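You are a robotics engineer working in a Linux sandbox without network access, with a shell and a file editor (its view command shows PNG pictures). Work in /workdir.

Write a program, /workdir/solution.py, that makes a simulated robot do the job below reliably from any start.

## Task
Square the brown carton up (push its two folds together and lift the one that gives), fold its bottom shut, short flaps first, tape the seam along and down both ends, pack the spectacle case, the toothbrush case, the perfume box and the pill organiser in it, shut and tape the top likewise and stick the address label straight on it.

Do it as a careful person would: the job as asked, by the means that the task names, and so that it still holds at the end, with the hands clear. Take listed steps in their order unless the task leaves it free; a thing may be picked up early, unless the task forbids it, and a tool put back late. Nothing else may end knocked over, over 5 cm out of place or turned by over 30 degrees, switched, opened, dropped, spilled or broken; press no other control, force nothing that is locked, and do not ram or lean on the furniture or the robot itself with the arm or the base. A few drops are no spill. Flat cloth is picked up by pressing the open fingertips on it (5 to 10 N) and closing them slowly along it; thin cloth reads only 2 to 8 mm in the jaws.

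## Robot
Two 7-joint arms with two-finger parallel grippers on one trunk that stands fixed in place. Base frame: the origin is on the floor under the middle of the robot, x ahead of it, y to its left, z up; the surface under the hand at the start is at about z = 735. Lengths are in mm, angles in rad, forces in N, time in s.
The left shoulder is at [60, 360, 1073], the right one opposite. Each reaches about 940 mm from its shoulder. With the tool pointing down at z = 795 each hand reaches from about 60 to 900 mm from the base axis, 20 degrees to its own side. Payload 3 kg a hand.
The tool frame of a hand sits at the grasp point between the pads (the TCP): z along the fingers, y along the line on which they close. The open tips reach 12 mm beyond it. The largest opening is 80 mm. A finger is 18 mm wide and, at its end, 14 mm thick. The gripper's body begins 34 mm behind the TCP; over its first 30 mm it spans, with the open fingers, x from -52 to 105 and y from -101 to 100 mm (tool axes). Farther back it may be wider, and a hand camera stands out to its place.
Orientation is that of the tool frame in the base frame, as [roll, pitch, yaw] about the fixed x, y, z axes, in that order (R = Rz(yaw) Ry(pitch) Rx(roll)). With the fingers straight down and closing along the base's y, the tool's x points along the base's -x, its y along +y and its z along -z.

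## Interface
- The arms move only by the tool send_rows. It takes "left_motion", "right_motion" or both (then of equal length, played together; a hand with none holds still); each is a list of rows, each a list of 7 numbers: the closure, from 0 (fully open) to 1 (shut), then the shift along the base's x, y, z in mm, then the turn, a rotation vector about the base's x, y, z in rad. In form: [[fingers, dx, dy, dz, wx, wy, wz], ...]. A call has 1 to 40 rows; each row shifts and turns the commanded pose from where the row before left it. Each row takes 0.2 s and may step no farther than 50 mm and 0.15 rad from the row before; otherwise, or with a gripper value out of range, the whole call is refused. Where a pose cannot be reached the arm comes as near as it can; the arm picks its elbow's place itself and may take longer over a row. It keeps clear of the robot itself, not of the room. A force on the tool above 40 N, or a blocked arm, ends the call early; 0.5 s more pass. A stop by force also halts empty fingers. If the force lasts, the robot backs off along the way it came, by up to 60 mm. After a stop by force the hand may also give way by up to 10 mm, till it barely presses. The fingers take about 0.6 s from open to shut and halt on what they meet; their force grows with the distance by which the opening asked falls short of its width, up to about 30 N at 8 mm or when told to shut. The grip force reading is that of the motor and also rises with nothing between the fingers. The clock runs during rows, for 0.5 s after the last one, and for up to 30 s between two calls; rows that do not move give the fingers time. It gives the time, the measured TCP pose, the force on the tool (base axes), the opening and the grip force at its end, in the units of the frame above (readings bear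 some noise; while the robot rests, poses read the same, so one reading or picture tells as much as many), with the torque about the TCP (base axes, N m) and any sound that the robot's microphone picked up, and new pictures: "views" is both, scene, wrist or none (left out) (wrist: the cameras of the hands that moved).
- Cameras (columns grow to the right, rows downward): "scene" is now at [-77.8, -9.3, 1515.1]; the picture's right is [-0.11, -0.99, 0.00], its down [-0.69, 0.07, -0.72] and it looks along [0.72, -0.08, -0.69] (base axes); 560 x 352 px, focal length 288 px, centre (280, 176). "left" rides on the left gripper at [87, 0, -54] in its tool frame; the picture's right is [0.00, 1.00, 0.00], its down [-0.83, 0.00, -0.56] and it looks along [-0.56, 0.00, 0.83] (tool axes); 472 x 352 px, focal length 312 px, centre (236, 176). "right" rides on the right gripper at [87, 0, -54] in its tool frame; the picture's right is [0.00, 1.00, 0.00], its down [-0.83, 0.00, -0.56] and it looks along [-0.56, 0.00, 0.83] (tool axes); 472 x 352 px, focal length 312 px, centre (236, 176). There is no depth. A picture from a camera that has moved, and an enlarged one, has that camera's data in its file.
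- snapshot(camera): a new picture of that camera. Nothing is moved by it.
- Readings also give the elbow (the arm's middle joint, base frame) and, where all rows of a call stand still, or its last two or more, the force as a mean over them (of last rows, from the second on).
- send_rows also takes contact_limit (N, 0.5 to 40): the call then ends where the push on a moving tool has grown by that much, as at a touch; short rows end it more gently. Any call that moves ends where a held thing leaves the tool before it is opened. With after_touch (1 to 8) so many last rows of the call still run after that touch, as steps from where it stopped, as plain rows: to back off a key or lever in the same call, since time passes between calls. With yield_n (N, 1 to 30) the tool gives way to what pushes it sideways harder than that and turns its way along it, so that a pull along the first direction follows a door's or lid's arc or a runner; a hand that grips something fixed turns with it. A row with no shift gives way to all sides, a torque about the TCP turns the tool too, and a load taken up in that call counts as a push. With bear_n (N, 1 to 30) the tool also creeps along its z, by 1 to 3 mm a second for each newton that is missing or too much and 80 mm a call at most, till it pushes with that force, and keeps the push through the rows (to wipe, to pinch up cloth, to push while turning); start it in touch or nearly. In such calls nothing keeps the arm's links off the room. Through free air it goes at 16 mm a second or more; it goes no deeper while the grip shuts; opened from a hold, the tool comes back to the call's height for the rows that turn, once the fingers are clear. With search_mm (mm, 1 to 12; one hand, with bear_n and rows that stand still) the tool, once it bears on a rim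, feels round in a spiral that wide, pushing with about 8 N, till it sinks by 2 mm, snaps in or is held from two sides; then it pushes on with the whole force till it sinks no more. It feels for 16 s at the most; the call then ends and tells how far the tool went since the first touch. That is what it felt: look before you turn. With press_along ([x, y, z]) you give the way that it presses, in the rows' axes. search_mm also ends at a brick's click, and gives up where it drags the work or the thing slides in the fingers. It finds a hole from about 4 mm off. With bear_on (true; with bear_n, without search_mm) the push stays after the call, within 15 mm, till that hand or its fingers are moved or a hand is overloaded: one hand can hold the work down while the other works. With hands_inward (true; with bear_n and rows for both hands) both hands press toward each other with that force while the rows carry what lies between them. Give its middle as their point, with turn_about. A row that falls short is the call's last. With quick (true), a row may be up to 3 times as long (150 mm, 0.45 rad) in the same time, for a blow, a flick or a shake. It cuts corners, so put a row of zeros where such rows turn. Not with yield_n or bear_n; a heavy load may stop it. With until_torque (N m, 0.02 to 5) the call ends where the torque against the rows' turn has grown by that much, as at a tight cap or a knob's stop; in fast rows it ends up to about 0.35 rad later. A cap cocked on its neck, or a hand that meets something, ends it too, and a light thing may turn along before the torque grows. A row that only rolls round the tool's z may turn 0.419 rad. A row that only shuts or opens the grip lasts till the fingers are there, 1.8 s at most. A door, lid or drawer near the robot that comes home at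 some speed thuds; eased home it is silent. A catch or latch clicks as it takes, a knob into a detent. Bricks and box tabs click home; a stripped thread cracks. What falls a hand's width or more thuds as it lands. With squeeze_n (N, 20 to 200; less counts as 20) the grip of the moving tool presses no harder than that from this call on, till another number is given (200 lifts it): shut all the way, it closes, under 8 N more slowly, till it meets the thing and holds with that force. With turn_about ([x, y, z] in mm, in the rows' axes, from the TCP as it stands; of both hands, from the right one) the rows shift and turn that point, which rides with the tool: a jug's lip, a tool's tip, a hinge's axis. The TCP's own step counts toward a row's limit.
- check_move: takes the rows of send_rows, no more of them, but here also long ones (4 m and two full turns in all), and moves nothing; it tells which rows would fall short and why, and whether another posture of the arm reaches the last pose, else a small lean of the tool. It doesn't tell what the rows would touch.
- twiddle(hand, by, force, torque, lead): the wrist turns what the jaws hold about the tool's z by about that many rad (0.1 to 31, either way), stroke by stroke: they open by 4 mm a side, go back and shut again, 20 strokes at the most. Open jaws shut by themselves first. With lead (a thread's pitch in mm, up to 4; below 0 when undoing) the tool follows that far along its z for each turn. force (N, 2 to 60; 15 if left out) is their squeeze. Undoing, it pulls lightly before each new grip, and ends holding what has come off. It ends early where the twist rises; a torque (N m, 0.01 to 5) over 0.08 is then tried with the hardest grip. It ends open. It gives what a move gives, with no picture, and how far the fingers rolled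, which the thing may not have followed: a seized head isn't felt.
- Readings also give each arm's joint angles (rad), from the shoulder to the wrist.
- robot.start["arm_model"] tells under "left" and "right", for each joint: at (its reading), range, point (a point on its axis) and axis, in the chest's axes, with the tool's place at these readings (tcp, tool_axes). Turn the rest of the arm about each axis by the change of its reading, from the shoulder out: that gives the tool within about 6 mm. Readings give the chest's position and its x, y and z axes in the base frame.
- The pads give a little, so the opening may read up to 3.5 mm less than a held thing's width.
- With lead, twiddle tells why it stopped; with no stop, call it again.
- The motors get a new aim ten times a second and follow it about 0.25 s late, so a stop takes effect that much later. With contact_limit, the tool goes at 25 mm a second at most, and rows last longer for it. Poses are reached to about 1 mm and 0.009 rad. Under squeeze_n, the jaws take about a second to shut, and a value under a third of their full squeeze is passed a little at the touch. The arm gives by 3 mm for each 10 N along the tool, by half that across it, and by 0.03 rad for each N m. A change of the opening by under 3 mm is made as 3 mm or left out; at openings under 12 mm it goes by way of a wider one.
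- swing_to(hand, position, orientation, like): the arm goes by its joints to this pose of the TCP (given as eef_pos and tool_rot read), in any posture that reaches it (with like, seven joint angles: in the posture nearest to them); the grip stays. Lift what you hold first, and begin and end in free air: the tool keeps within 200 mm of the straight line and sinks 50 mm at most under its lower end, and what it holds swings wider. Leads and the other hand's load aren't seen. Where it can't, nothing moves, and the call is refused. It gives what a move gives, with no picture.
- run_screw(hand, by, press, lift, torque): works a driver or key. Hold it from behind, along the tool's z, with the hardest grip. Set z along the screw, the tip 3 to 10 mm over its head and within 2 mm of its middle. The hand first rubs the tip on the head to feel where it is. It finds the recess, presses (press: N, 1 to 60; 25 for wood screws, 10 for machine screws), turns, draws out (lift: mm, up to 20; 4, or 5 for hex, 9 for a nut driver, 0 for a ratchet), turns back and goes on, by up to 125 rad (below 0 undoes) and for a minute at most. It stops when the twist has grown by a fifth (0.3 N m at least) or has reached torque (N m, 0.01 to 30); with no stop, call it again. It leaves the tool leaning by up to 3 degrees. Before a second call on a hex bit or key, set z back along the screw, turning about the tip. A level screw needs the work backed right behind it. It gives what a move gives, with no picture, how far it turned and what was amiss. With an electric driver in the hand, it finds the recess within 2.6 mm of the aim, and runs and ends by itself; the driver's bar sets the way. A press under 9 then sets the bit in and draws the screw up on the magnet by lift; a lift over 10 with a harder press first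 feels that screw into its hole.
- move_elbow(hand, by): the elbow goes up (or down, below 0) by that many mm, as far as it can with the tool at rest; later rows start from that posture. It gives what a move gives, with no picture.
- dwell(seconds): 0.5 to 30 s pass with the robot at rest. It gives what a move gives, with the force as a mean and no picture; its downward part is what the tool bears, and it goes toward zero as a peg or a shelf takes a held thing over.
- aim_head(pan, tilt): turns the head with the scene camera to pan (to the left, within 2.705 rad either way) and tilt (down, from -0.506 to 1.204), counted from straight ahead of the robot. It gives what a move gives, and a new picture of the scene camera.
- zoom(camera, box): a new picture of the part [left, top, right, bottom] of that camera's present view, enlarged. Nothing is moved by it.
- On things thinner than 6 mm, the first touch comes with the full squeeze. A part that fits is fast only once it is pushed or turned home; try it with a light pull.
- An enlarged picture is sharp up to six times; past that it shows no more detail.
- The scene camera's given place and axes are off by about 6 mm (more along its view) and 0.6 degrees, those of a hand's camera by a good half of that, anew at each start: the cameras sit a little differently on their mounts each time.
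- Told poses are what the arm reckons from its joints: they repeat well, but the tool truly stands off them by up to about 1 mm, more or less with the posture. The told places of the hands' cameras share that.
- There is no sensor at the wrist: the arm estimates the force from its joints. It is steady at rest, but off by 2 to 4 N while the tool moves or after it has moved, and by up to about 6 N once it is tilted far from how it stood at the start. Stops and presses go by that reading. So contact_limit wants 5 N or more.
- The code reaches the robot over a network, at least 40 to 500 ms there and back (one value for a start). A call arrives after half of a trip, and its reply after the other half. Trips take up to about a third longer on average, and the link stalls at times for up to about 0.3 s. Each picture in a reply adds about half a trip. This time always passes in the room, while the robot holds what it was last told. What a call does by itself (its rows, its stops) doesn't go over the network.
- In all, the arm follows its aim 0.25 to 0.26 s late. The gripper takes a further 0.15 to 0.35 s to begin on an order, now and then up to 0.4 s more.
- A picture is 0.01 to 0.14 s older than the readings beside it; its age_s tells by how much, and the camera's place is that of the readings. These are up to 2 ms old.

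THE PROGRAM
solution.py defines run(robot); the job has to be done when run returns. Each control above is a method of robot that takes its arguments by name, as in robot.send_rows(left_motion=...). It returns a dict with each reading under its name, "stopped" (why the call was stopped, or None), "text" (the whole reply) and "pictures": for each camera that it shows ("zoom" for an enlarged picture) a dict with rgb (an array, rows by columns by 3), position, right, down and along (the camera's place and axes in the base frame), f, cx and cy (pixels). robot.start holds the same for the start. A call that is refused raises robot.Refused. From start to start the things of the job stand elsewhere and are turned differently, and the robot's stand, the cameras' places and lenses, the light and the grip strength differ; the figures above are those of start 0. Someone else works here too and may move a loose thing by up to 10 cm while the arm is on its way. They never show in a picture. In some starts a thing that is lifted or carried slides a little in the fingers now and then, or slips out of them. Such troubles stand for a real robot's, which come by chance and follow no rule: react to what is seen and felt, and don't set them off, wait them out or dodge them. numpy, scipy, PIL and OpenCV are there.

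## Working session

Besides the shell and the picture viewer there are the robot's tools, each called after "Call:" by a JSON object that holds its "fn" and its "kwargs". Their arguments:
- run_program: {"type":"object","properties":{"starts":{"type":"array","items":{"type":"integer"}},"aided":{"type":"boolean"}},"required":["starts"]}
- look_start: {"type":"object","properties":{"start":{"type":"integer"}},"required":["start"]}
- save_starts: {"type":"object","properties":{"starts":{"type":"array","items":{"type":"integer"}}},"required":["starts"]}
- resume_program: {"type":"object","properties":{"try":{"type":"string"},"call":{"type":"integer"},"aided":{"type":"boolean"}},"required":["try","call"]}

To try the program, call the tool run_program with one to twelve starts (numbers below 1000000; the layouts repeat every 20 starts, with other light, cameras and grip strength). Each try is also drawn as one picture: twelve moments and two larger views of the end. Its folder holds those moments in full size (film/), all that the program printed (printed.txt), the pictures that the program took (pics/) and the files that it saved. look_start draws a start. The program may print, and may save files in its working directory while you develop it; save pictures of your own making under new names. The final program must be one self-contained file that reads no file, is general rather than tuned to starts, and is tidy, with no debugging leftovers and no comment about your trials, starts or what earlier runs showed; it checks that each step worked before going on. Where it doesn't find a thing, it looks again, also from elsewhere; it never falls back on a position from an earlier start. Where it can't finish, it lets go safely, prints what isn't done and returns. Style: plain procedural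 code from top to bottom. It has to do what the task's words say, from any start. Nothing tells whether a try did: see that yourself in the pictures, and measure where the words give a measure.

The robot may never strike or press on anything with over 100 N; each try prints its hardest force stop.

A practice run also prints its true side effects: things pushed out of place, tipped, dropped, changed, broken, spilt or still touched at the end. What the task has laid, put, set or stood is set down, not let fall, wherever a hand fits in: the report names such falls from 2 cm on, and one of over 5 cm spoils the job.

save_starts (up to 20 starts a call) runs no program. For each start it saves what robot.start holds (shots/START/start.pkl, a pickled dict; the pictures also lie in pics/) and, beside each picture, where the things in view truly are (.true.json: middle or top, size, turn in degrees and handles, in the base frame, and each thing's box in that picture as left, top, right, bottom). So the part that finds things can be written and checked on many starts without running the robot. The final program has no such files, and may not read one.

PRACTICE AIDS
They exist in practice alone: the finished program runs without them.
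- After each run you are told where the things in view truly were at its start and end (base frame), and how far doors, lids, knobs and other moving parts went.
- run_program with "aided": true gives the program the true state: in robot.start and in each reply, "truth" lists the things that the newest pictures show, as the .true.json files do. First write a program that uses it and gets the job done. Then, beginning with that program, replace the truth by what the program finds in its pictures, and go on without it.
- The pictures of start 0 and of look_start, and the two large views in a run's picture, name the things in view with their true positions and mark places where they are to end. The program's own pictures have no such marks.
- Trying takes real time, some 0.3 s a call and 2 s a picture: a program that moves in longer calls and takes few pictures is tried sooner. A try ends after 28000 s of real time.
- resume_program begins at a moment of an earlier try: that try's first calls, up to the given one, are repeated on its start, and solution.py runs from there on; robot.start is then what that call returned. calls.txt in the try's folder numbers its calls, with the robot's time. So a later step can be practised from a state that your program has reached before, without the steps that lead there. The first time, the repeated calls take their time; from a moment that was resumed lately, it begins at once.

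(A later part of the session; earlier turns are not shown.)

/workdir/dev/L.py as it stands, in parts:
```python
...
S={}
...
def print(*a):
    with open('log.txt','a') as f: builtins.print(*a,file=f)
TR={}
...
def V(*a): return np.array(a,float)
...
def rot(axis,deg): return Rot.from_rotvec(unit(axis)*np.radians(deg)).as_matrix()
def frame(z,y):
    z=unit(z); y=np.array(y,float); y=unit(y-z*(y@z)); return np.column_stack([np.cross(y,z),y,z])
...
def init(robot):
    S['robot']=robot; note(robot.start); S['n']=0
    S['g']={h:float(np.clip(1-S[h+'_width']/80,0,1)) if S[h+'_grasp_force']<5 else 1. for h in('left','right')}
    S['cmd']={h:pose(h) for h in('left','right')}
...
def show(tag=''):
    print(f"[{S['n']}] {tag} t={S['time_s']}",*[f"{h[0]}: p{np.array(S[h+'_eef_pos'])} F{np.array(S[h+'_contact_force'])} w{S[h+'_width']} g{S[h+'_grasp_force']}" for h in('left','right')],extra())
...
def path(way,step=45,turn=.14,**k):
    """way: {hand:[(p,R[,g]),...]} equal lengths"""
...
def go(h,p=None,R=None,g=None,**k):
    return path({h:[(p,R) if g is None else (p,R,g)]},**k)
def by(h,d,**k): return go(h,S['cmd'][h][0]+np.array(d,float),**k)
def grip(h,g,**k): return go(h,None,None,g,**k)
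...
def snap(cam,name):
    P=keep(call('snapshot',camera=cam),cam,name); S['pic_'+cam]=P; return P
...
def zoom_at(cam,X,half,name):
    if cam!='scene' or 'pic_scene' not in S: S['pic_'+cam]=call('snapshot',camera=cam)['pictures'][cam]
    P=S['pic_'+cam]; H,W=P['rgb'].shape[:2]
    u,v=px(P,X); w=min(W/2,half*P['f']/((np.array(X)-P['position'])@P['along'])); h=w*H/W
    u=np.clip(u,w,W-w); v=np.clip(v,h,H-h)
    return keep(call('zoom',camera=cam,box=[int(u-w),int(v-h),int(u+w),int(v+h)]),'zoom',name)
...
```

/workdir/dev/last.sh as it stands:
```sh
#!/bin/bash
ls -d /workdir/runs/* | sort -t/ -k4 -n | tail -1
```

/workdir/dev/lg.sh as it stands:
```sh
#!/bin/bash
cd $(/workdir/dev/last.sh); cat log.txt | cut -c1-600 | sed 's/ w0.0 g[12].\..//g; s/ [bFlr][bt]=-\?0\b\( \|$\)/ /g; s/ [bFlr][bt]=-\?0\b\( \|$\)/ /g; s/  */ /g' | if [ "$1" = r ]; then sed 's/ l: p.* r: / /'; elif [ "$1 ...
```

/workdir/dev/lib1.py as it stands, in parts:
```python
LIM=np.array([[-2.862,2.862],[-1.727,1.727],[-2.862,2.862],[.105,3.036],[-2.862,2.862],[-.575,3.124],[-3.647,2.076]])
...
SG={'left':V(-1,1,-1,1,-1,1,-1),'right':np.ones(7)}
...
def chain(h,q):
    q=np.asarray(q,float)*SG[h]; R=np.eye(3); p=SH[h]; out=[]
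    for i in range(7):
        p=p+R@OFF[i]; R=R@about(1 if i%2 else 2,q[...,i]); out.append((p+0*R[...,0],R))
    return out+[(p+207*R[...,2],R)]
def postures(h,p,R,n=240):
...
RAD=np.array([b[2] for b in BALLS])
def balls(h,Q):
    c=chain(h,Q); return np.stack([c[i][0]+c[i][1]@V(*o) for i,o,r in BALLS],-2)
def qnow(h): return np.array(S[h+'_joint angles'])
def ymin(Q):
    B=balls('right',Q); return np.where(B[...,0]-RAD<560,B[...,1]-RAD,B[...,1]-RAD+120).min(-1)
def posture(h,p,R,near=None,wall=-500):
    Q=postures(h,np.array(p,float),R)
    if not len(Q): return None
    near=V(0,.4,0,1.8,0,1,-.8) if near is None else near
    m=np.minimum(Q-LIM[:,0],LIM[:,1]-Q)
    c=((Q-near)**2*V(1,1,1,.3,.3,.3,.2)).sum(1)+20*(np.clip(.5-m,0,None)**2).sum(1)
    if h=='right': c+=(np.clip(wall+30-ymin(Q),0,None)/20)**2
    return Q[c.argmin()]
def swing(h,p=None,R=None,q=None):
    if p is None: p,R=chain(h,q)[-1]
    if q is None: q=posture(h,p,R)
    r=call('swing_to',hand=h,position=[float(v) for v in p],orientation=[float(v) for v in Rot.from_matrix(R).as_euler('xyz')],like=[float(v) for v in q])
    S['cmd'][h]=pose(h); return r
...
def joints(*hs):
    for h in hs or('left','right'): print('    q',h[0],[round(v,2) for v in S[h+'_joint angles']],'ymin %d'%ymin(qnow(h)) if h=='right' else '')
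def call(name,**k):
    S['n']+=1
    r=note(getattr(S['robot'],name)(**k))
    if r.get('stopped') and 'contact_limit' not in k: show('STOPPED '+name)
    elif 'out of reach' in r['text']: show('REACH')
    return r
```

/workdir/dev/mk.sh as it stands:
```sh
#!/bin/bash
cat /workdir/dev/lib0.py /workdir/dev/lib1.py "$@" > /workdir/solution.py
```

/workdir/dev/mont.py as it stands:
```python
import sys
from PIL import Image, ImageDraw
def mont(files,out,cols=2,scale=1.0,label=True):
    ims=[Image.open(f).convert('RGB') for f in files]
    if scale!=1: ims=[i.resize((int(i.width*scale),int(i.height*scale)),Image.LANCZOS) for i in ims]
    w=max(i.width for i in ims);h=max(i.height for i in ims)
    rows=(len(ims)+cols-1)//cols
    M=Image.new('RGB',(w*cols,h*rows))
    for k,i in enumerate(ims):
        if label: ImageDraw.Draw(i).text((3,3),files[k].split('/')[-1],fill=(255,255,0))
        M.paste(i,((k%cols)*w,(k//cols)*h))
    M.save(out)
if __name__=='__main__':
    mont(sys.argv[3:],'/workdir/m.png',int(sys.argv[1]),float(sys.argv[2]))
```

Call:
{"fn": "run_program", "kwargs": {"starts": [14], "aided": true}}

```text
start 14: the program ran to its end; ended at 52 s after 21 calls; force stops 0; side effects: none; picture: runs/024_start14/film.png
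truly, at the start (base frame, mm): brown carton middle [713.0, -28.0, 737.0], turned -93.0 degrees; spectacle case middle [615.0, 276.0, 752.0], turned 95.0 degrees; brown carton inside top [668.0, -26.0, 823.0], turned -93.0 degrees; toothbrush case middle [673.0, -465.0, 748.0], turned -82.0 degrees; perfume box middle [703.0, 228.0, 753.0], turned -72.0 degrees; pill organiser middle [591.0, -396.0, 746.0], turned 77.0 degrees; address label middle [814.0, 200.0, 810.0], turned -93.0 degrees; brown carton back bottom flap middle [611.0, -193.0, 747.0], turned to 0.0 degrees (shut 90.0, open 0.0); brown carton back wall middle [705.0, -197.0, 747.0], turned to 178.0 degrees (shut 90.0, open 0.0); label feeder middle [840.0, 199.0, 772.0], turned -93.0 degrees; brown carton left bottom flap middle [625.0, 12.0, 744.0], turned to 0.0 degrees (shut 90.0, open 0.0); brown carton front bottom flap middle [619.0, -23.0, 737.0], turned to 0.0 degrees (shut 90.0, open 0.0); brown carton left wall middle [714.0, 7.0, 744.0], turned to 2.0 degrees (shut 90.0, open 0.0); brown carton back top flap middle [798.0, -202.0, 747.0], turned to 0.0 degrees (shut 90.0, open 0.0); brown carton left top flap middle [804.0, 3.0, 744.0], turned to 0.0 degrees (shut 90.0, open 0.0); brown carton front top flap middle [806.0, -32.0, 737.0], turned to 0.0 degrees (shut 90.0, open 0.0)
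truly, at the end (base frame, mm): brown carton middle [609.0, -37.0, 871.0], turned -127.0 degrees; spectacle case middle [615.0, 276.0, 752.0], turned 95.0 degrees; brown carton inside top [678.0, -89.0, 916.0], turned -127.0 degrees; toothbrush case middle [673.0, -465.0, 748.0], turned -82.0 degrees; perfume box middle [703.0, 228.0, 753.0], turned -72.0 degrees; pill organiser middle [591.0, -396.0, 746.0], turned 77.0 degrees; address label middle [814.0, 200.0, 810.0], turned -93.0 degrees; brown carton right bottom flap middle [607.0, -184.0, 961.0], turned to -0.0 degrees (shut 90.0, open 0.0)
truly, parts that move: brown carton back bottom flap turns from 90 (shut) to 0 (open) degrees: 0 at the start, 0 to 0 on the way, 0 at the end; brown carton back wall turns from 90 (shut) to 0 (open) degrees: 178 at the start, 50.6 to 178 on the way, 87.8 at the end; brown carton left bottom flap turns from 90 (shut) to 0 (open) degrees: 0 at the start, 0 to 0 on the way, 0 at the end; brown carton front bottom flap turns from 90 (shut) to 0 (open) degrees: 0 at the start, 0 to 0 on the way, -0 at the end; brown carton left wall turns from 90 (shut) to 0 (open) degrees: 2 at the start, 2 to 129.4 on the way, 92.2 at the end; brown carton back top flap turns from 90 (shut) to 0 (open) degrees: 0 at the start, -0.1 to 0 on the way, -0.1 at the end; brown carton left top flap turns from 90 (shut) to 0 (open) degrees: 0 at the start, 0 to 0 on the way, 0 at the end; brown carton front top flap turns from 90 (shut) to 0 (open) degrees: 0 at the start, 0 to 0.3 on the way, 0.2 at the end
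```

```bash
cd /workdir; dev/lg.sh | sed "s/brown carton//; s/'//g; s/moves: turns, //; s/, shut_open.*//; s/\.0\b//g"; d=$(dev/last.sh); tail -1 $d/calls.txt; cp $d/a.png m.png
```

```text
[4] table 735.5 t=8.9 l: p[717.3 111.6 748.3] F[ 2. -2.2 1.5] w43.9 g0.1 r: p[ 694.2 -337.6 760.8] F[1.9 0.9 1.5] w43.9 g0 stopped in row 13 (left hand): TOUCH
[6] table 736.2 t=12.7 l: p[717.1 111.8 751.4] F[-0.1 -2. 0.4] w43.9 g0.1 r: p[ 694.7 -337.7 749.3] F[-0.7 1.3 2.2] w43.9 g0 stopped in row 11 (right hand): TOUCH
11.95
7.45
5.4
 q l [0.11, 0.79, 0.34, 1.54, -0.19, 0.82, -1.15] 
 q r [-0.12, 0.57, 0.21, 1.89, 0.04, 0.68, -1.49] ymin -488
up 3
 C [[656, -26, 877], -90, 30] bw=103.9 lw=76.1 rt=0.1 rw=76.1
 q l [-0.63, 0.72, 1.02, 1.99, 0.49, 0.57, -1.77] 
 q r [-0.62, 0.46, 0.63, 2, 0.77, 0.96, -2.14] ymin -552
lean 3.5
 C [[637, -35, 878], -90, 35] bw=91.5 Ft=0.3 lw=88.5 rt=0.1 rw=88.5
 q l [-0.9, 1.3, 1.26, 2.02, 0.72, 0.64, -2.26] 
 q r [-0.84, 0.77, 0.74, 1.96, 1.08, 1.31, -2.45] ymin -626
roll 3.7
 C [[554, -43, 944], -129, 91] bw=81.5 Ft=0.3 lw=98.5 rt=0.1 rw=98.5
 q l [-0.79, 1.05, 1.14, 2.01, 1.06, 0.78, -0.87] 
 q r [-0.73, 0.67, 0.63, 2, 1.19, 1.38, -0.93] ymin -600
over 3.7
 C [[593, -74, 891], -137, 90] bw=50.6 Ft=0.3 lw=129.4 
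 q l [-0.56, 1.21, 1.03, 1.74, 0.99, 0.79, -0.84] 
 q r [-0.58, 0.89, 0.6, 1.78, 1.17, 1.29, -0.91] ymin -588
down 3.8
 C [[593, -74, 871], -137, 90] bt=-0.1 bw=50.9 Ft=0.2 lw=129.1 
 q l [-0.55, 1.25, 1.01, 1.71, 0.98, 0.8, -0.86] 
 q r [-0.56, 0.94, 0.58, 1.75, 1.16, 1.29, -0.94] ymin -589
rel 0.4
 C [[609, -37, 871], -127, 90] bw=87.8 Ft=0.2 lw=92.2 rt=0.1 rw=92.2
 q l [-0.68, 1.19, 0.96, 1.77, 0.93, 0.91, -0.84] 
 q r [-0.65, 0.95, 0.53, 1.71, 1.08, 1.41, -0.91] ymin -615
 q l [-0.85, 0.84, 1.2, 1.89, 1.05, 0.93, -0.61] 
 q r [-0.76, 0.55, 0.64, 1.83, 1.21, 1.51, -0.68] ymin -589
 C [[609, -37, 871], -127, 90] 
{name: , centre: [609, -37, 871], size: [240, 101, 4], yaw: -127, tilt: 90, foot_top_z: [821, 922]}
{name:  right bottom flap, centre: [607, -184, 961], handles: [[585, -169, 996]], axis: [-0.82, 0.57, 0], pivot: [607, -184, 918], now: -0
21 51.9 s zoom
```

```bash
cd /workdir; cat >> dev/lib1.py <<'E'
UP=V(0,0,1)
def box():
    call('snapshot',camera='scene')
    c=TR['brown carton']; t=np.radians(c['yaw']); u=V(np.cos(t),np.sin(t),0); n=np.cross(UP,u)
    C=np.array(TR['brown carton inside']['top']); C[2]=0
    if u[1]<0: u=-u
    return C,u,np.cross(u,UP)
def flaps():
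    print('    ',TR['brown carton inside']['top'],TR['brown carton']['yaw'],TR['brown carton']['tilt'],' '.join(''.join(w[0] for w in n.split()[2:4]).replace('f','F')+'=%g'%t['now'] for n,t in sorted(TR.items()) if 'now' in t and n in S['seen'] and (abs(t['now'])>1)))
E
cat > dev/e14.py <<'E'
def run(robot):
    init(robot)
    C,u,v=box(); print(C,u,v)
    # pinch the long flap on the -v side
    P=C-v*86.75+UP*988; R=frame(-UP,v)
    if R[:,0]@u>0: R=frame(-UP,-v)
    print(posture('left',P,R),posture('left',P,R@rot([0,0,1],180)))
    grip('left',.4); swing('left',P+UP*70,R); joints('left'); go('left',P,R,step=20); grip('left',1,squeeze_n=20,views='scene'); show('pinch'); flaps()
    T=V(690,-110,0); ang=125-np.degrees(np.arctan2(u[1],u[0]))
    path({'left':[(C+(T-C)*s+rot(UP,ang*s)@(P-C),rot(UP,ang*s)@R) for s in np.arange(1,13)/12]},views='scene'); show('turned'); flaps(); joints('left')
    grip('left',.4); by('left',[0,0,80],views='scene'); flaps()
    C,u,v=box(); print(C,u,v)
    # fold the short flap at the +u end
    R=frame(-UP,u); Rb=frame(-UP,-u); Hh=C+u*120+UP*918
    print(posture('left',Hh,R),posture('left',Hh,Rb))
    def tip(a,rho=60): a=np.radians(a); return Hh+rho*(-u*np.sin(a)+UP*np.cos(a))+u*(14+3.5*np.cos(a))+UP*(12+3.5*np.sin(a))
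    grip('left',1); swing('left',tip(-15)+UP*70,R); go('left',tip(-15),step=20)
    a0=-15
    for a in(15,30,60,90):
        path({'left':[(tip(x),R) for x in np.linspace(a0,a,5)[1:]]},views='scene'); a0=a; show('a=%d'%a); flaps()
    zoom_at('scene',C+UP*900,250,'a')
    by('left',[0,0,130],views='scene'); flaps(); zoom_at('scene',C+UP*900,250,'b')
    call('dwell',seconds=10); snap('scene','x'); flaps()
E
dev/mk.sh dev/e14.py
```

```text
(no output)
```

Call:
{"fn": "resume_program", "kwargs": {"try": "024_start14", "call": 21, "aided": true}}

```text
start 14: the program ran to its end; ended at 95 s after 22 calls; force stops 1, the hardest at 48 N; side effects: lp carton front bottom is still touched; picture: runs/025_start14/film.png
truly, at the start (base frame, mm): brown carton middle [713.0, -28.0, 737.0], turned -93.0 degrees; spectacle case middle [615.0, 276.0, 752.0], turned 95.0 degrees; brown carton inside top [668.0, -26.0, 823.0], turned -93.0 degrees; toothbrush case middle [673.0, -465.0, 748.0], turned -82.0 degrees; perfume box middle [703.0, 228.0, 753.0], turned -72.0 degrees; pill organiser middle [591.0, -396.0, 746.0], turned 77.0 degrees; address label middle [814.0, 200.0, 810.0], turned -93.0 degrees; brown carton back bottom flap middle [611.0, -193.0, 747.0], turned to 0.0 degrees (shut 90.0, open 0.0); brown carton back wall middle [705.0, -197.0, 747.0], turned to 178.0 degrees (shut 90.0, open 0.0); label feeder middle [840.0, 199.0, 772.0], turned -93.0 degrees; brown carton left bottom flap middle [625.0, 12.0, 744.0], turned to 0.0 degrees (shut 90.0, open 0.0); brown carton front bottom flap middle [619.0, -23.0, 737.0], turned to 0.0 degrees (shut 90.0, open 0.0); brown carton left wall middle [714.0, 7.0, 744.0], turned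 to 2.0 degrees (shut 90.0, open 0.0); brown carton back top flap middle [798.0, -202.0, 747.0], turned to 0.0 degrees (shut 90.0, open 0.0); brown carton left top flap middle [804.0, 3.0, 744.0], turned to 0.0 degrees (shut 90.0, open 0.0); brown carton front top flap middle [806.0, -32.0, 737.0], turned to 0.0 degrees (shut 90.0, open 0.0)
truly, at the end (base frame, mm): brown carton middle [653.0, -13.0, 997.0], turned -163.0 degrees; spectacle case middle [615.0, 314.0, 752.0], turned 98.0 degrees; brown carton inside top [679.0, -99.0, 1035.0], turned -163.0 degrees; toothbrush case middle [673.0, -465.0, 748.0], turned -82.0 degrees; perfume box middle [715.0, 236.0, 753.0], turned -57.0 degrees; pill organiser middle [591.0, -396.0, 746.0], turned 77.0 degrees; address label middle [814.0, 200.0, 810.0], turned -93.0 degrees; brown carton front bottom flap middle [654.0, -17.0, 1090.0], turned to -4.1 degrees (shut 90.0, open 0.0); brown carton left bottom flap middle [770.0, -72.0, 1081.0], turned to -0.5 degrees (shut 90.0, open 0.0); brown carton left wall middle [768.0, -66.0, 991.0], turned to 71.4 degrees (shut 90.0, open 0.0); brown carton right bottom flap middle [536.0, -140.0, 1080.0], turned to -0.0 degrees (shut 90.0, open 0.0); brown carton back bottom flap middle [650.0, -193.0, 1078.0], turned to 0.0 degrees (shut 90.0, open 0.0); brown carton front top flap middle [650.0, -1.0, 904.0], turned to -7.3 degrees (shut 90.0, open 0.0); brown carton right wall middle [534.0, -134.0, 990.0], turned to 71.4 degrees (shut 90.0, open 0.0); brown carton back wall middle [649.0, -186.0, 985.0], turned to 108.6 degrees (shut 90.0, open 0.0); brown carton left top flap middle [765.0, -59.0, 901.0], turned to 1.2 degrees (shut 90.0, open 0.0)
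truly, parts that move: brown carton back bottom flap turns from 90 (shut) to 0 (open) degrees: 0 at the start, 0 to 0 on the way, 0 at the end; brown carton back wall turns from 90 (shut) to 0 (open) degrees: 178 at the start, 50.6 to 178 on the way, 108.6 at the end; brown carton left bottom flap turns from 90 (shut) to 0 (open) degrees: 0 at the start, -0.6 to 0 on the way, -0.5 at the end; brown carton front bottom flap turns from 90 (shut) to 0 (open) degrees: 0 at the start, -4.2 to 0.3 on the way, -4.1 at the end; brown carton left wall turns from 90 (shut) to 0 (open) degrees: 2 at the start, 2 to 129.4 on the way, 71.4 at the end; brown carton back top flap turns from 90 (shut) to 0 (open) degrees: 0 at the start, -0.1 to 0 on the way, -0.1 at the end; brown carton left top flap turns from 90 (shut) to 0 (open) degrees: 0 at the start, 0 to 1.5 on the way, 1.2 at the end; brown carton front top flap turns from 90 (shut) to 0 (open) degrees: 0 at the start, -16.2 to 0.3 on the way, -7.3 at the end
```

```bash
cd /workdir; dev/lg.sh l; d=$(dev/last.sh); tail -1 $d/calls.txt; python3 dev/mont.py 2 .9 $d/{a,b}.png
```

```text
[678. -89. 0.] [ 0.6 0.8 -0. ] [ 0.8 -0.6 0. ]
[ 0.5 0.5 0.1 1.6 -0.1 1. 1.6] [ 0.4 0.5 0.3 1.6 -0.2 1.1 -1.5]
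 q l [0.49, 0.42, 0.17, 1.53, -0.07, 1.2, 1.59] 
[5] pinch t=61.1 l: p[608.7 -36.3 987.6] F[-2.2 -0.4 1.5] w3.3 g19.5 
 [678.0, -89.0, 916.0] -127.0 90 bw=87.9 lw=92.1 rw=92.1
[6] REACH t=63.9 l: p[ 602.2 -128.7 989.2] F[-1.3 0.1 2.8] w3.3 g19.6 left hand out of reach, approached as far as the arm can: row 10 (row 10: joint 7 at its end (1 is at the shoulder); short by 10.0 mm and 0.105 rad)
[6] turned t=63.9 l: p[ 602.2 -128.7 989.2] F[-1.3 0.1 2.8] w3.3 g19.6 left hand out of reach, approached as far as the arm can: row 10 (row 10: joint 7 at its end (1 is at the shoulder); short by 10.0 mm and 0.105 rad)
 [678.0, -89.0, 916.0] -74.0 90 bw=104.7 lw=75.3 rw=75.3
 q l [1.5, 1.42, -1.67, 1.25, 1.46, 1.71, 2.07] 
[8] REACH t=66.1 l: p[ 601.4 -129.4 1006.4] F[ 0. 0.3 -1. ] w47.9 g0.0 left hand out of reach, approached as far as the arm can: row 1 (row 1: joint 7 at its end (1 is at the shoulder); short by 21.0 mm and 0.0 rad)
 [678.0, -89.0, 916.0] -74.0 90 bw=104.7 lw=75.3 rw=75.3
[678. -89. 0.] [-0.3 1. -0. ] [ 1. 0.3 -0. ]
[ 0.4 0.6 0.2 1.7 -0.1 0.9 0.9] [ 0.3 0.6 0.3 1.7 -0.2 0.9 -2.2]
[13] a=15 t=76.7 l: p[644.6 27.8 988.5] F[-1.1 0.6 -1.2] w3.3 g17.9 
 [662.0, -56.0, 925.0] -164.0 93 bw=107 Fb=-2.9 Ft=-7 lt=1.5 lw=73 rw=73
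[14] a=30 t=78.2 l: p[648.6 13.6 983.4] F[-0.4 0.7 1.9] w3.3 g18.1 
 [666.0, -70.0, 920.0] -164.0 93 bw=107 Fb=-2.7 Ft=-7 lt=1.5 lw=73 rw=73
[15] a=60 t=79.8 l: p[656.1 -10.3 972.4] F[-1.5 0.1 16.7] w3.3 g18.4 
 [674.0, -95.0, 915.0] -164.0 89 bw=107.5 Ft=-16.2 lt=1.5 lw=72.5 rw=72.5
[16] STOPPED send_rows t=81.3 l: p[661.7 -16.4 973.1] F[-1.3 -1.9 8.7] w3.3 g18.2 stopped in row 4 (left hand): the force on the tool passed its limit at 48 N (the readings are from after the stop); the commanded pose is now the measured one
[16] a=90 t=81.3 l: p[661.7 -16.4 973.1] F[-1.3 -1.9 8.7] w3.3 g18.2 stopped in row 4 (left hand): the force on the tool passed its limit at 48 N (the readings are from after the stop); the commanded pose is now the measured one
 [680.0, -101.0, 916.0] -164.0 90 bw=109 Ft=-7.3 lt=1.2 lw=71 rw=71
 [679.0, -100.0, 1034.0] -163.0 94 bw=108.6 Fb=-4.2 Ft=-7.3 lt=1.2 lw=71.4 rw=71.4
 [679.0, -100.0, 1034.0] -163.0 94 bw=108.6 Fb=-4.1 Ft=-7.3 lt=1.2 lw=71.4 rt=1.2 rw=71.4
43 94.5 s snapshot
```

```bash
cd /workdir; cat >> dev/lib1.py <<'E'
def track(h,q,poses,gain=0.,rest=None):
    """joint paths (steps, postures, 7) that the arm takes from the postures q along the poses"""
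    q=np.atleast_2d(np.array(q,float)); out=[]
    for p,R in poses:
        for _ in range(3):
            c=chain(h,q); t,Q=c[-1]
            A=np.stack([c[i][1][...,1 if i%2 else 2]*SG[h][i] for i in range(7)],1); P=np.stack([c[i][0] for i in range(7)],1)
            J=np.concatenate([np.cross(A,t[:,None]-P)/1000,A],2)
            e=np.concatenate([(p-t)/1000,Rot.from_matrix(R@Q.transpose(0,2,1)).as_rotvec()],1)
            q=q+np.clip((J@np.linalg.solve(J.transpose(0,2,1)@J+1e-4*np.eye(6),e[...,None]))[...,0],-.3,.3)
        out.append(q)
    return np.array(out)
def between(a,b,step=25,turn=.1):
    d=b[0]-a[0]; w=Rot.from_matrix(b[1]@a[1].T).as_rotvec(); n=int(max(np.linalg.norm(d)/step,np.linalg.norm(w)/turn))+1
    return [(a[0]+d*s,Rot.from_rotvec(w*s).as_matrix()@a[1]) for s in np.arange(1,n+1)/n]
E
cat dev/lib0.py dev/lib1.py > dev/L.py; python3 - <<'E'
import sys,builtins,time; sys.path.insert(0,'dev')
from L import *
print=builtins.print
np.set_printoptions(precision=2,suppress=True,linewidth=200)
def test(h,qs):
    for a,b in zip(qs,qs[1:]):
        t=time.time(); r=track(h,a,between(chain(h,a)[-1],chain(h,b)[-1]))[-1,0]; print(h,r,np.array(b),abs(r-b).max().round(2))
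test('left',[[0.11, 0.79, 0.34, 1.54, -0.19, 0.82, -1.15],[-0.63, 0.72, 1.02, 1.99, 0.49, 0.57, -1.77],[-0.9, 1.3, 1.26, 2.02, 0.72, 0.64, -2.26],[-0.79, 1.05, 1.14, 2.01, 1.06, 0.78, -0.87],[-0.56, 1.21, 1.03, 1.74, 0.99, 0.79, -0.84],[-0.68, 1.19, 0.96, 1.77, 0.93, 0.91, -0.84],[-0.85, 0.84, 1.2, 1.89, 1.05, 0.93, -0.61]])
test('right',[[-0.12, 0.57, 0.21, 1.89, 0.04, 0.68, -1.49],[-0.62, 0.46, 0.63, 2, 0.77, 0.96, -2.14],[-0.84, 0.77, 0.74, 1.96, 1.08, 1.31, -2.45],[-0.73, 0.67, 0.63, 2, 1.19, 1.38, -0.93],[-0.58, 0.89, 0.6, 1.78, 1.17, 1.29, -0.91]])
test('right',[[0.13, 0.96, -0.48, 1.16, 0.43, 1.12, 1.16],[0.08, 1.17, -0.41, 1.09, 0.47, 0.96, 1.15],[0.5, 0.39, -0.54, 1.58, 0.21, 1.23, 1.44],[0.46, 0.32, -0.48, 1.69, 0.45, 1.12, 1.42],[0.43, 0.27, -0.41, 1.78, 0.72, 1.03, 1.35],[0.4, 0.24, -0.34, 1.88, 1.04, 0.95, 1.23],[0.38, 0.23, -0.27, 1.96, 1.42, 0.92, 1.04],[0.36, 0.24, -0.2, 2.01, 1.8, 0.96, 0.85],[0.41, 0.29, -0.21, 2.06, 2.16, 1.1, 0.67],[0.18, 0.68, -0.28, 1.72, 2.04, 1.36, 0.74]])
E
```

```text
left [-0.62  0.71  1.01  1.99  0.5   0.57 -1.78] [-0.63  0.72  1.02  1.99  0.49  0.57 -1.77] 0.01
left [-0.9   1.3   1.26  2.02  0.71  0.64 -2.26] [-0.9   1.3   1.26  2.02  0.72  0.64 -2.26] 0.01
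left [-0.79  1.05  1.14  2.01  1.06  0.78 -0.87] [-0.79  1.05  1.14  2.01  1.06  0.78 -0.87] 0.0
left [-0.56  1.21  1.03  1.74  0.99  0.79 -0.84] [-0.56  1.21  1.03  1.74  0.99  0.79 -0.84] 0.0
left [-0.68  1.19  0.96  1.77  0.93  0.91 -0.84] [-0.68  1.19  0.96  1.77  0.93  0.91 -0.84] 0.0
left [-0.85  0.85  1.2   1.89  1.04  0.93 -0.61] [-0.85  0.84  1.2   1.89  1.05  0.93 -0.61] 0.01
right [-0.63  0.46  0.64  2.    0.77  0.96 -2.14] [-0.62  0.46  0.63  2.    0.77  0.96 -2.14] 0.01
right [-0.84  0.77  0.74  1.96  1.08  1.31 -2.45] [-0.84  0.77  0.74  1.96  1.08  1.31 -2.45] 0.0
right [-0.73  0.67  0.63  2.    1.19  1.38 -0.93] [-0.73  0.67  0.63  2.    1.19  1.38 -0.93] 0.0
right [-0.58  0.89  0.61  1.78  1.17  1.29 -0.91] [-0.58  0.89  0.6   1.78  1.17  1.29 -0.91] 0.01
right [ 0.09  1.17 -0.42  1.09  0.48  0.96  1.15] [ 0.08  1.17 -0.41  1.09  0.47  0.96  1.15] 0.01
right [ 0.53  0.4  -0.58  1.58  0.23  1.23  1.43] [ 0.5   0.39 -0.54  1.58  0.21  1.23  1.44] 0.04
right [ 0.46  0.32 -0.49  1.69  0.45  1.12  1.42] [ 0.46  0.32 -0.48  1.69  0.45  1.12  1.42] 0.01
right [ 0.43  0.27 -0.41  1.78  0.72  1.03  1.35] [ 0.43  0.27 -0.41  1.78  0.72  1.03  1.35] 0.0
right [ 0.4   0.24 -0.34  1.88  1.04  0.95  1.23] [ 0.4   0.24 -0.34  1.88  1.04  0.95  1.23] 0.0
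right [ 0.38  0.23 -0.27  1.96  1.42  0.92  1.04] [ 0.38  0.23 -0.27  1.96  1.42  0.92  1.04] 0.0
right [ 0.37  0.24 -0.21  2.01  1.8   0.96  0.85] [ 0.36  0.24 -0.2   2.01  1.8   0.96  0.85] 0.01
right [ 0.35  0.29 -0.15  2.06  2.15  1.09  0.66] [ 0.41  0.29 -0.21  2.06  2.16  1.1   0.67] 0.06
right [ 0.2   0.68 -0.3   1.72  2.05  1.37  0.74] [ 0.18  0.68 -0.28  1.72  2.04  1.36  0.74] 0.02
```

```bash
cd /workdir; cat >> dev/lib1.py <<'E'
WALL=[-560.]
def strain(h,Q):
    m=np.minimum(Q-LIM[:,0],LIM[:,1]-Q); m[...,3]=np.minimum(m[...,3],Q[...,3]-.45)
    c=(np.clip(1-m/.35,0,None)**2).sum(-1)*10
    B=balls(h,Q)
    c=c+(np.clip(1-(B[...,:11,2]-RAD[:11]-790)/30,0,None)**2).sum(-1)
    if h=='right': c=c+10*np.clip(1-(ymin(Q)-WALL[0])/40,0,None)**2
    return c
def dense(poses):
    return [poses[0]]+[x for a,b in zip(poses,poses[1:]) for x in between(a,b,40,.15)]
def plan(h,*routes):
    best=(1e9,None,None)
    for r in routes:
        P=dense([x[:2] for x in r]); Q=postures(h,*P[0],n=120)
        if not len(Q): continue
        T=track(h,Q,P); miss=np.linalg.norm(chain(h,T)[-1][0]-np.array([p for p,R in P])[:,None],axis=-1)
        c=(strain(h,T)+miss**2).max(0)+((T[...,2]**2+T[...,1]**2).mean(0))*.5+.05*((Q-qnow(h))**2).sum(1)
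        i=c.argmin()
        if c[i]<best[0]: best=(c[i],Q[i],r)
    return best
def flipped(r): return [(w[0],w[1]@np.diag([-1.,-1,1]),*w[2:]) for w in r]
def enter(h,*routes):
    c,q,r=plan(h,*routes); print('    plan',h,'%.1f'%c,q.round(2).tolist(),'route',[i for i,x in enumerate(routes) if x is r]); swing(h,r[0][0],r[0][1],q); return r
E
cat > dev/e14.py <<'E'
def run(robot):
    init(robot)
    C,u,v=box()
    P=C-v*86.75+UP*988; R=frame(-UP,v)
    T=V(690,-110,0); ang=125-np.degrees(np.arctan2(u[1],u[0]))
    r=[(P+UP*70,R),(P,R)]+[(C+(T-C)*s+rot(UP,ang*s)@(P-C),rot(UP,ang*s)@R) for s in np.arange(1,13)/12]
    grip('left',.4); r=enter('left',r,flipped(r)); path({'left':r[1:2]},step=20); grip('left',1,squeeze_n=20,views='scene'); show('pinch'); flaps()
    path({'left':[(p+UP*4,R) for p,R in r[1:]]+r[-1:]},views='scene'); show('turned'); flaps(); joints('left')
    grip('left',.4); by('left',[0,0,80],views='scene'); flaps()
    C,u,v=box(); print(C,u,v)
    R=frame(-UP,u); Hh=C+u*120+UP*918
    def tip(a,rho=60): a=np.radians(a); return Hh+rho*(-u*np.sin(a)+UP*np.cos(a))+u*(14+3.5*np.cos(a))+UP*(12+3.5*np.sin(a))
    r=[(tip(-15)+UP*70,R),(tip(-15),R),(tip(90),R)]
    grip('left',1); r=enter('left',r,flipped(r)); R=r[0][1]; go('left',tip(-15),step=20)
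    a0=-15
    for a in(15,30,60):
        path({'left':[(tip(x),R) for x in np.linspace(a0,a,5)[1:]]},views='scene'); a0=a; show('a=%d'%a); flaps()
    zoom_at('scene',C+UP*900,250,'a')
    by('left',[0,0,130],views='scene'); flaps(); zoom_at('scene',C+UP*900,250,'b')
    call('dwell',seconds=10); snap('scene','x'); flaps()
E
dev/mk.sh dev/e14.py
```

```text
(no output)
```

Call:
{"fn": "resume_program", "kwargs": {"try": "024_start14", "call": 21, "aided": true}}

```text
start 14: the program ran to its end; ended at 93 s after 21 calls; force stops 0; side effects: none; picture: runs/026_start14/film.png
truly, at the start (base frame, mm): brown carton middle [713.0, -28.0, 737.0], turned -93.0 degrees; spectacle case middle [615.0, 276.0, 752.0], turned 95.0 degrees; brown carton inside top [668.0, -26.0, 823.0], turned -93.0 degrees; toothbrush case middle [673.0, -465.0, 748.0], turned -82.0 degrees; perfume box middle [703.0, 228.0, 753.0], turned -72.0 degrees; pill organiser middle [591.0, -396.0, 746.0], turned 77.0 degrees; address label middle [814.0, 200.0, 810.0], turned -93.0 degrees; brown carton back bottom flap middle [611.0, -193.0, 747.0], turned to 0.0 degrees (shut 90.0, open 0.0); brown carton back wall middle [705.0, -197.0, 747.0], turned to 178.0 degrees (shut 90.0, open 0.0); label feeder middle [840.0, 199.0, 772.0], turned -93.0 degrees; brown carton left bottom flap middle [625.0, 12.0, 744.0], turned to 0.0 degrees (shut 90.0, open 0.0); brown carton front bottom flap middle [619.0, -23.0, 737.0], turned to 0.0 degrees (shut 90.0, open 0.0); brown carton left wall middle [714.0, 7.0, 744.0], turned to 2.0 degrees (shut 90.0, open 0.0); brown carton back top flap middle [798.0, -202.0, 747.0], turned to 0.0 degrees (shut 90.0, open 0.0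); brown carton left top flap middle [804.0, 3.0, 744.0], turned to 0.0 degrees (shut 90.0, open 0.0); brown carton front top flap middle [806.0, -32.0, 737.0], turned to 0.0 degrees (shut 90.0, open 0.0)
truly, at the end (base frame, mm): brown carton middle [640.0, -196.0, 871.0], turned -53.0 degrees; spectacle case middle [615.0, 276.0, 752.0], turned 95.0 degrees; brown carton inside top [709.0, -144.0, 916.0], turned -53.0 degrees; toothbrush case middle [673.0, -465.0, 748.0], turned -82.0 degrees; perfume box middle [703.0, 228.0, 753.0], turned -72.0 degrees; pill organiser middle [591.0, -396.0, 746.0], turned 77.0 degrees; address label middle [814.0, 200.0, 810.0], turned -93.0 degrees; brown carton left bottom flap middle [648.0, -67.0, 961.0], turned to 1.4 degrees (shut 90.0, open 0.0); brown carton front bottom flap middle [640.0, -196.0, 965.0], turned to 0.2 degrees (shut 90.0, open 0.0); brown carton back bottom flap middle [800.0, -130.0, 965.0], turned to 0.0 degrees (shut 90.0, open 0.0); brown carton left wall middle [647.0, -66.0, 871.0], turned to 74.9 degrees (shut 90.0, open 0.0); brown carton back wall middle [800.0, -130.0, 871.0], turned to 105.1 degrees (shut 90.0, open 0.0); brown carton right bottom flap middle [793.0, -261.0, 961.0], turned to -0.0 degrees (shut 90.0, open 0.0); brown carton left top flap middle [647.0, -66.0, 782.0], turned to 0.0 degrees (shut 90.0, open 0.0); brown carton right wall middle [793.0, -261.0, 871.0], turned to 74.9 degrees (shut 90.0, open 0.0); brown carton front top flap middle [640.0, -196.0, 778.0], turned to 0.2 degrees (shut 90.0, open 0.0)
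truly, parts that move: brown carton back bottom flap turns from 90 (shut) to 0 (open) degrees: 0 at the start, 0 to 0 on the way, 0 at the end; brown carton back wall turns from 90 (shut) to 0 (open) degrees: 178 at the start, 87.8 to 178 on the way, 105.1 at the end; brown carton left bottom flap turns from 90 (shut) to 0 (open) degrees: 0 at the start, 0 to 5.7 on the way, 1.4 at the end; brown carton front bottom flap turns from 90 (shut) to 0 (open) degrees: 0 at the start, 0 to 0.2 on the way, 0.2 at the end; brown carton left wall turns from 90 (shut) to 0 (open) degrees: 2 at the start, 2 to 92.2 on the way, 74.9 at the end; brown carton back top flap turns from 90 (shut) to 0 (open) degrees: 0 at the start, 0 to 1.1 on the way, 1.1 at the end; brown carton left top flap turns from 90 (shut) to 0 (open) degrees: 0 at the start, 0 to 0 on the way, 0 at the end; brown carton front top flap turns from 90 (shut) to 0 (open) degrees: 0 at the start, 0 to 0.2 on the way, 0.2 at the end
```

```bash
cd /workdir; dev/lg.sh l; d=$(dev/last.sh); tail -1 $d/calls.txt; python3 dev/mont.py 2 .9 $d/{a,b}.png
```

```text
 plan left 0.4 [0.56, 0.41, 0.08, 1.54, -0.03, 1.19, -1.57] route [0]
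[5] pinch t=61.1 l: p[609.2 -36.1 987.7] F[ 0.6 -0.1 -0.1] w3.3 g19.5 
 [678.0, -89.0, 916.0] -127.0 90 bw=89.8 lw=90.2 rw=90.2
[6] turned t=64.6 l: p[ 618.9 -159.4 988. ] F[-2.2 -1.9 1.3] w3.3 g19.6 
 [692.0, -111.0, 916.0] -55.0 90 bw=105.8 lw=74.2 rw=74.2
 q l [0.78, 0.8, -0.05, 1.09, 0.04, 1.25, -0.23] 
 [692.0, -110.0, 916.0] -55.0 90 bw=106.1 lw=73.9 rw=73.9
[ 692. -110. 0.] [-0.6 0.8 -0. ] [ 0.8 0.6 -0. ]
 plan left 0.3 [0.66, 0.3, -0.11, 1.7, 0.04, 1.14, 1.15] route [0]
[13] a=15 t=75.7 l: p[621.7 -10.6 988.3] F[-0.1 -0.9 -0.6] w0.0 g9.5 
 [692.0, -110.0, 916.0] -55.0 90 bw=106.1 lw=73.9
[14] a=30 t=77.2 l: p[630.9 -22.1 984. ] F[-1.1 0.6 0.2] w0.0 g9.4 
 [698.0, -121.0, 916.0] -54.0 90 bw=106.1 lb=2.7 lw=73.9
[15] a=60 t=78.7 l: p[644.8 -42.1 968.9] F[-3.2 -0.2 11.3] w0.0 g9.2 
 [708.0, -141.0, 916.0] -53.0 90 bt=1.1 bw=105 lb=5.7 lw=75
 [709.0, -144.0, 916.0] -53.0 90 bw=105.1 lb=1.4 lw=74.9 rw=74.9
 [709.0, -144.0, 916.0] -53.0 90 bw=105.1 lb=1.4 lw=74.9 rw=74.9
42 92.7 s snapshot
```

```bash
cd /workdir; cat >> dev/lib1.py <<'E'
def both(W,**k): return path({h:W[h] for h in W},**k)
E
cat > dev/e15.py <<'E'
def run(robot):
    init(robot)
    C,u,v=box(); C=C+u*3*0
    def tip(o,side,a,rho=46,tau=36):
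        a,t=np.radians([a,tau]); z=-o*np.sin(t)-UP*np.cos(t); R=frame(z,np.cross(z,v*side))
        X=C+o*120+UP*918+rho*(-o*np.sin(a)+UP*np.cos(a))+(o*np.cos(a)+UP*np.sin(a))*(3.5+14*abs(np.cos(a+t)))-v*side*26
        return X-12*z,R,1.
    O={'left':u,'right':-u}
    def route(h,side):
        p,R,g=tip(O[h],side,-20); return [(p+UP*100+O[h]*20,R,g)]+[tip(O[h],side,a) for a in(-20,30,60,90,125)]
    side=min((1,-1),key=lambda s:sum(plan(h,route(h,s))[0] for h in O))
    for h in O: grip(h,1); enter(h,route(h,side))
    both({h:[route(h,side)[1]] for h in O},step=20); a0=-20
    for a in(10,30,60,90,110,128):
        both({h:[tip(O[h],side,x) for x in np.linspace(a0,a,5)[1:]] for h in O},views='scene'); a0=a; show('a=%d'%a); flaps()
    zoom_at('scene',C+UP*900,250,'a'); joints()
    both({h:[tip(O[h],side,x) for x in(110,90,70,50)]+[route(h,side)[0]] for h in O},views='scene'); flaps(); zoom_at('scene',C+UP*900,250,'b')
    call('dwell',seconds=10); snap('scene','x'); flaps()
E
dev/mk.sh dev/e15.py
```

```text
(no output)
```

Call:
{"fn": "resume_program", "kwargs": {"try": "024_start14", "call": 21, "aided": true}}

```text
start 14: the program crashed; ended at 54 s after 2 calls; force stops 0; side effects: none; picture: runs/027_start14/film.png
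truly, at the start (base frame, mm): brown carton middle [713.0, -28.0, 737.0], turned -93.0 degrees; spectacle case middle [615.0, 276.0, 752.0], turned 95.0 degrees; brown carton inside top [668.0, -26.0, 823.0], turned -93.0 degrees; toothbrush case middle [673.0, -465.0, 748.0], turned -82.0 degrees; perfume box middle [703.0, 228.0, 753.0], turned -72.0 degrees; pill organiser middle [591.0, -396.0, 746.0], turned 77.0 degrees; address label middle [814.0, 200.0, 810.0], turned -93.0 degrees; brown carton back bottom flap middle [611.0, -193.0, 747.0], turned to 0.0 degrees (shut 90.0, open 0.0); brown carton back wall middle [705.0, -197.0, 747.0], turned to 178.0 degrees (shut 90.0, open 0.0); label feeder middle [840.0, 199.0, 772.0], turned -93.0 degrees; brown carton left bottom flap middle [625.0, 12.0, 744.0], turned to 0.0 degrees (shut 90.0, open 0.0); brown carton front bottom flap middle [619.0, -23.0, 737.0], turned to 0.0 degrees (shut 90.0, open 0.0); brown carton left wall middle [714.0, 7.0, 744.0], turned to 2.0 degrees (shut 90.0, open 0.0); brown carton back top flap middle [798.0, -202.0, 747.0], turned to 0.0 degrees (shut 90.0, open 0.0); brown carton left top flap middle [804.0, 3.0, 744.0], turned to 0.0 degrees (shut 90.0, open 0.0); brown carton front top flap middle [806.0, -32.0, 737.0], turned to 0.0 degrees (shut 90.0, open 0.0)
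truly, at the end (base frame, mm): brown carton middle [609.0, -37.0, 871.0], turned -127.0 degrees; spectacle case middle [615.0, 276.0, 752.0], turned 95.0 degrees; brown carton inside top [678.0, -89.0, 916.0], turned -127.0 degrees; toothbrush case middle [673.0, -465.0, 748.0], turned -82.0 degrees; perfume box middle [703.0, 228.0, 753.0], turned -72.0 degrees; pill organiser middle [591.0, -396.0, 746.0], turned 77.0 degrees; address label middle [814.0, 200.0, 810.0], turned -93.0 degrees; brown carton right bottom flap middle [607.0, -184.0, 961.0], turned to -0.0 degrees (shut 90.0, open 0.0)
truly, parts that move: brown carton back bottom flap turns from 90 (shut) to 0 (open) degrees: 0 at the start, 0 to 0 on the way, 0 at the end; brown carton back wall turns from 90 (shut) to 0 (open) degrees: 178 at the start, 178 to 178 on the way, 178 at the end; brown carton left bottom flap turns from 90 (shut) to 0 (open) degrees: 0 at the start, 0 to 0 on the way, 0 at the end; brown carton front bottom flap turns from 90 (shut) to 0 (open) degrees: 0 at the start, 0 to 0 on the way, 0 at the end; brown carton left wall turns from 90 (shut) to 0 (open) degrees: 2 at the start, 2 to 2 on the way, 2 at the end; brown carton back top flap turns from 90 (shut) to 0 (open) degrees: 0 at the start, 0 to 0 on the way, 0 at the end; brown carton left top flap turns from 90 (shut) to 0 (open) degrees: 0 at the start, 0 to 0 on the way, 0 at the end; brown carton front top flap turns from 90 (shut) to 0 (open) degrees: 0 at the start, 0 to 0 on the way, 0 at the end
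Traceback (most recent call last):
  File "solution.py", line 214, in run
    for h in O: grip(h,1); enter(h,route(h,side))
                           ~~~~~^^^^^^^^^^^^^^^^^
  File "solution.py", line 201, in enter
    c,q,r=plan(h,*routes); print('    plan',h,'%.1f'%c,q.round(2).tolist(),'route',[i for i,x in enumerate(routes) if x is r]); swing(h,r[0][0],r[0][1],q); return r
                                                       ^^^^^^^
AttributeError: 'NoneType' object has no attribute 'round'
```

```bash
cd /workdir; dev/lg.sh; d=$(dev/last.sh); tail -1 $d/calls.txt; python3 dev/mont.py 2 .9 $d/{a,b}.png
```

```text
    for h in O: grip(h,1); enter(h,route(h,side))
                           ~~~~~^^^^^^^^^^^^^^^^^
  File "solution.py", line 201, in enter
    c,q,r=plan(h,*routes); print('    plan',h,'%.1f'%c,q.round(2).tolist(),'route',[i for i,x in enumerate(routes) if x is r]); swing(h,r[0][0],r[0][1],q); return r
                                                       ^^^^^^^
AttributeError: 'NoneType' object has no attribute 'round'
23 54.0 s send_rowscat: log.txt: No such file or directory
Traceback (most recent call last):
  File "/workdir/dev/mont.py", line 14, in <module>
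    mont(sys.argv[3:],'/workdir/m.png',int(sys.argv[1]),float(sys.argv[2]))
    ~~~~^^^^^^^^^^^^^^^^^^^^^^^^^^^^^^^^^^^^^^^^^^^^^^^^^^^^^^^^^^^^^^^^^^^
  File "/workdir/dev/mont.py", line 4, in mont
    ims=[Image.open(f).convert('RGB') for f in files]
         ~~~~~~~~~~^^^
FileNotFoundError: [Errno 2] No such file or directory: '/workdir/runs/027_start14/a.png'
```

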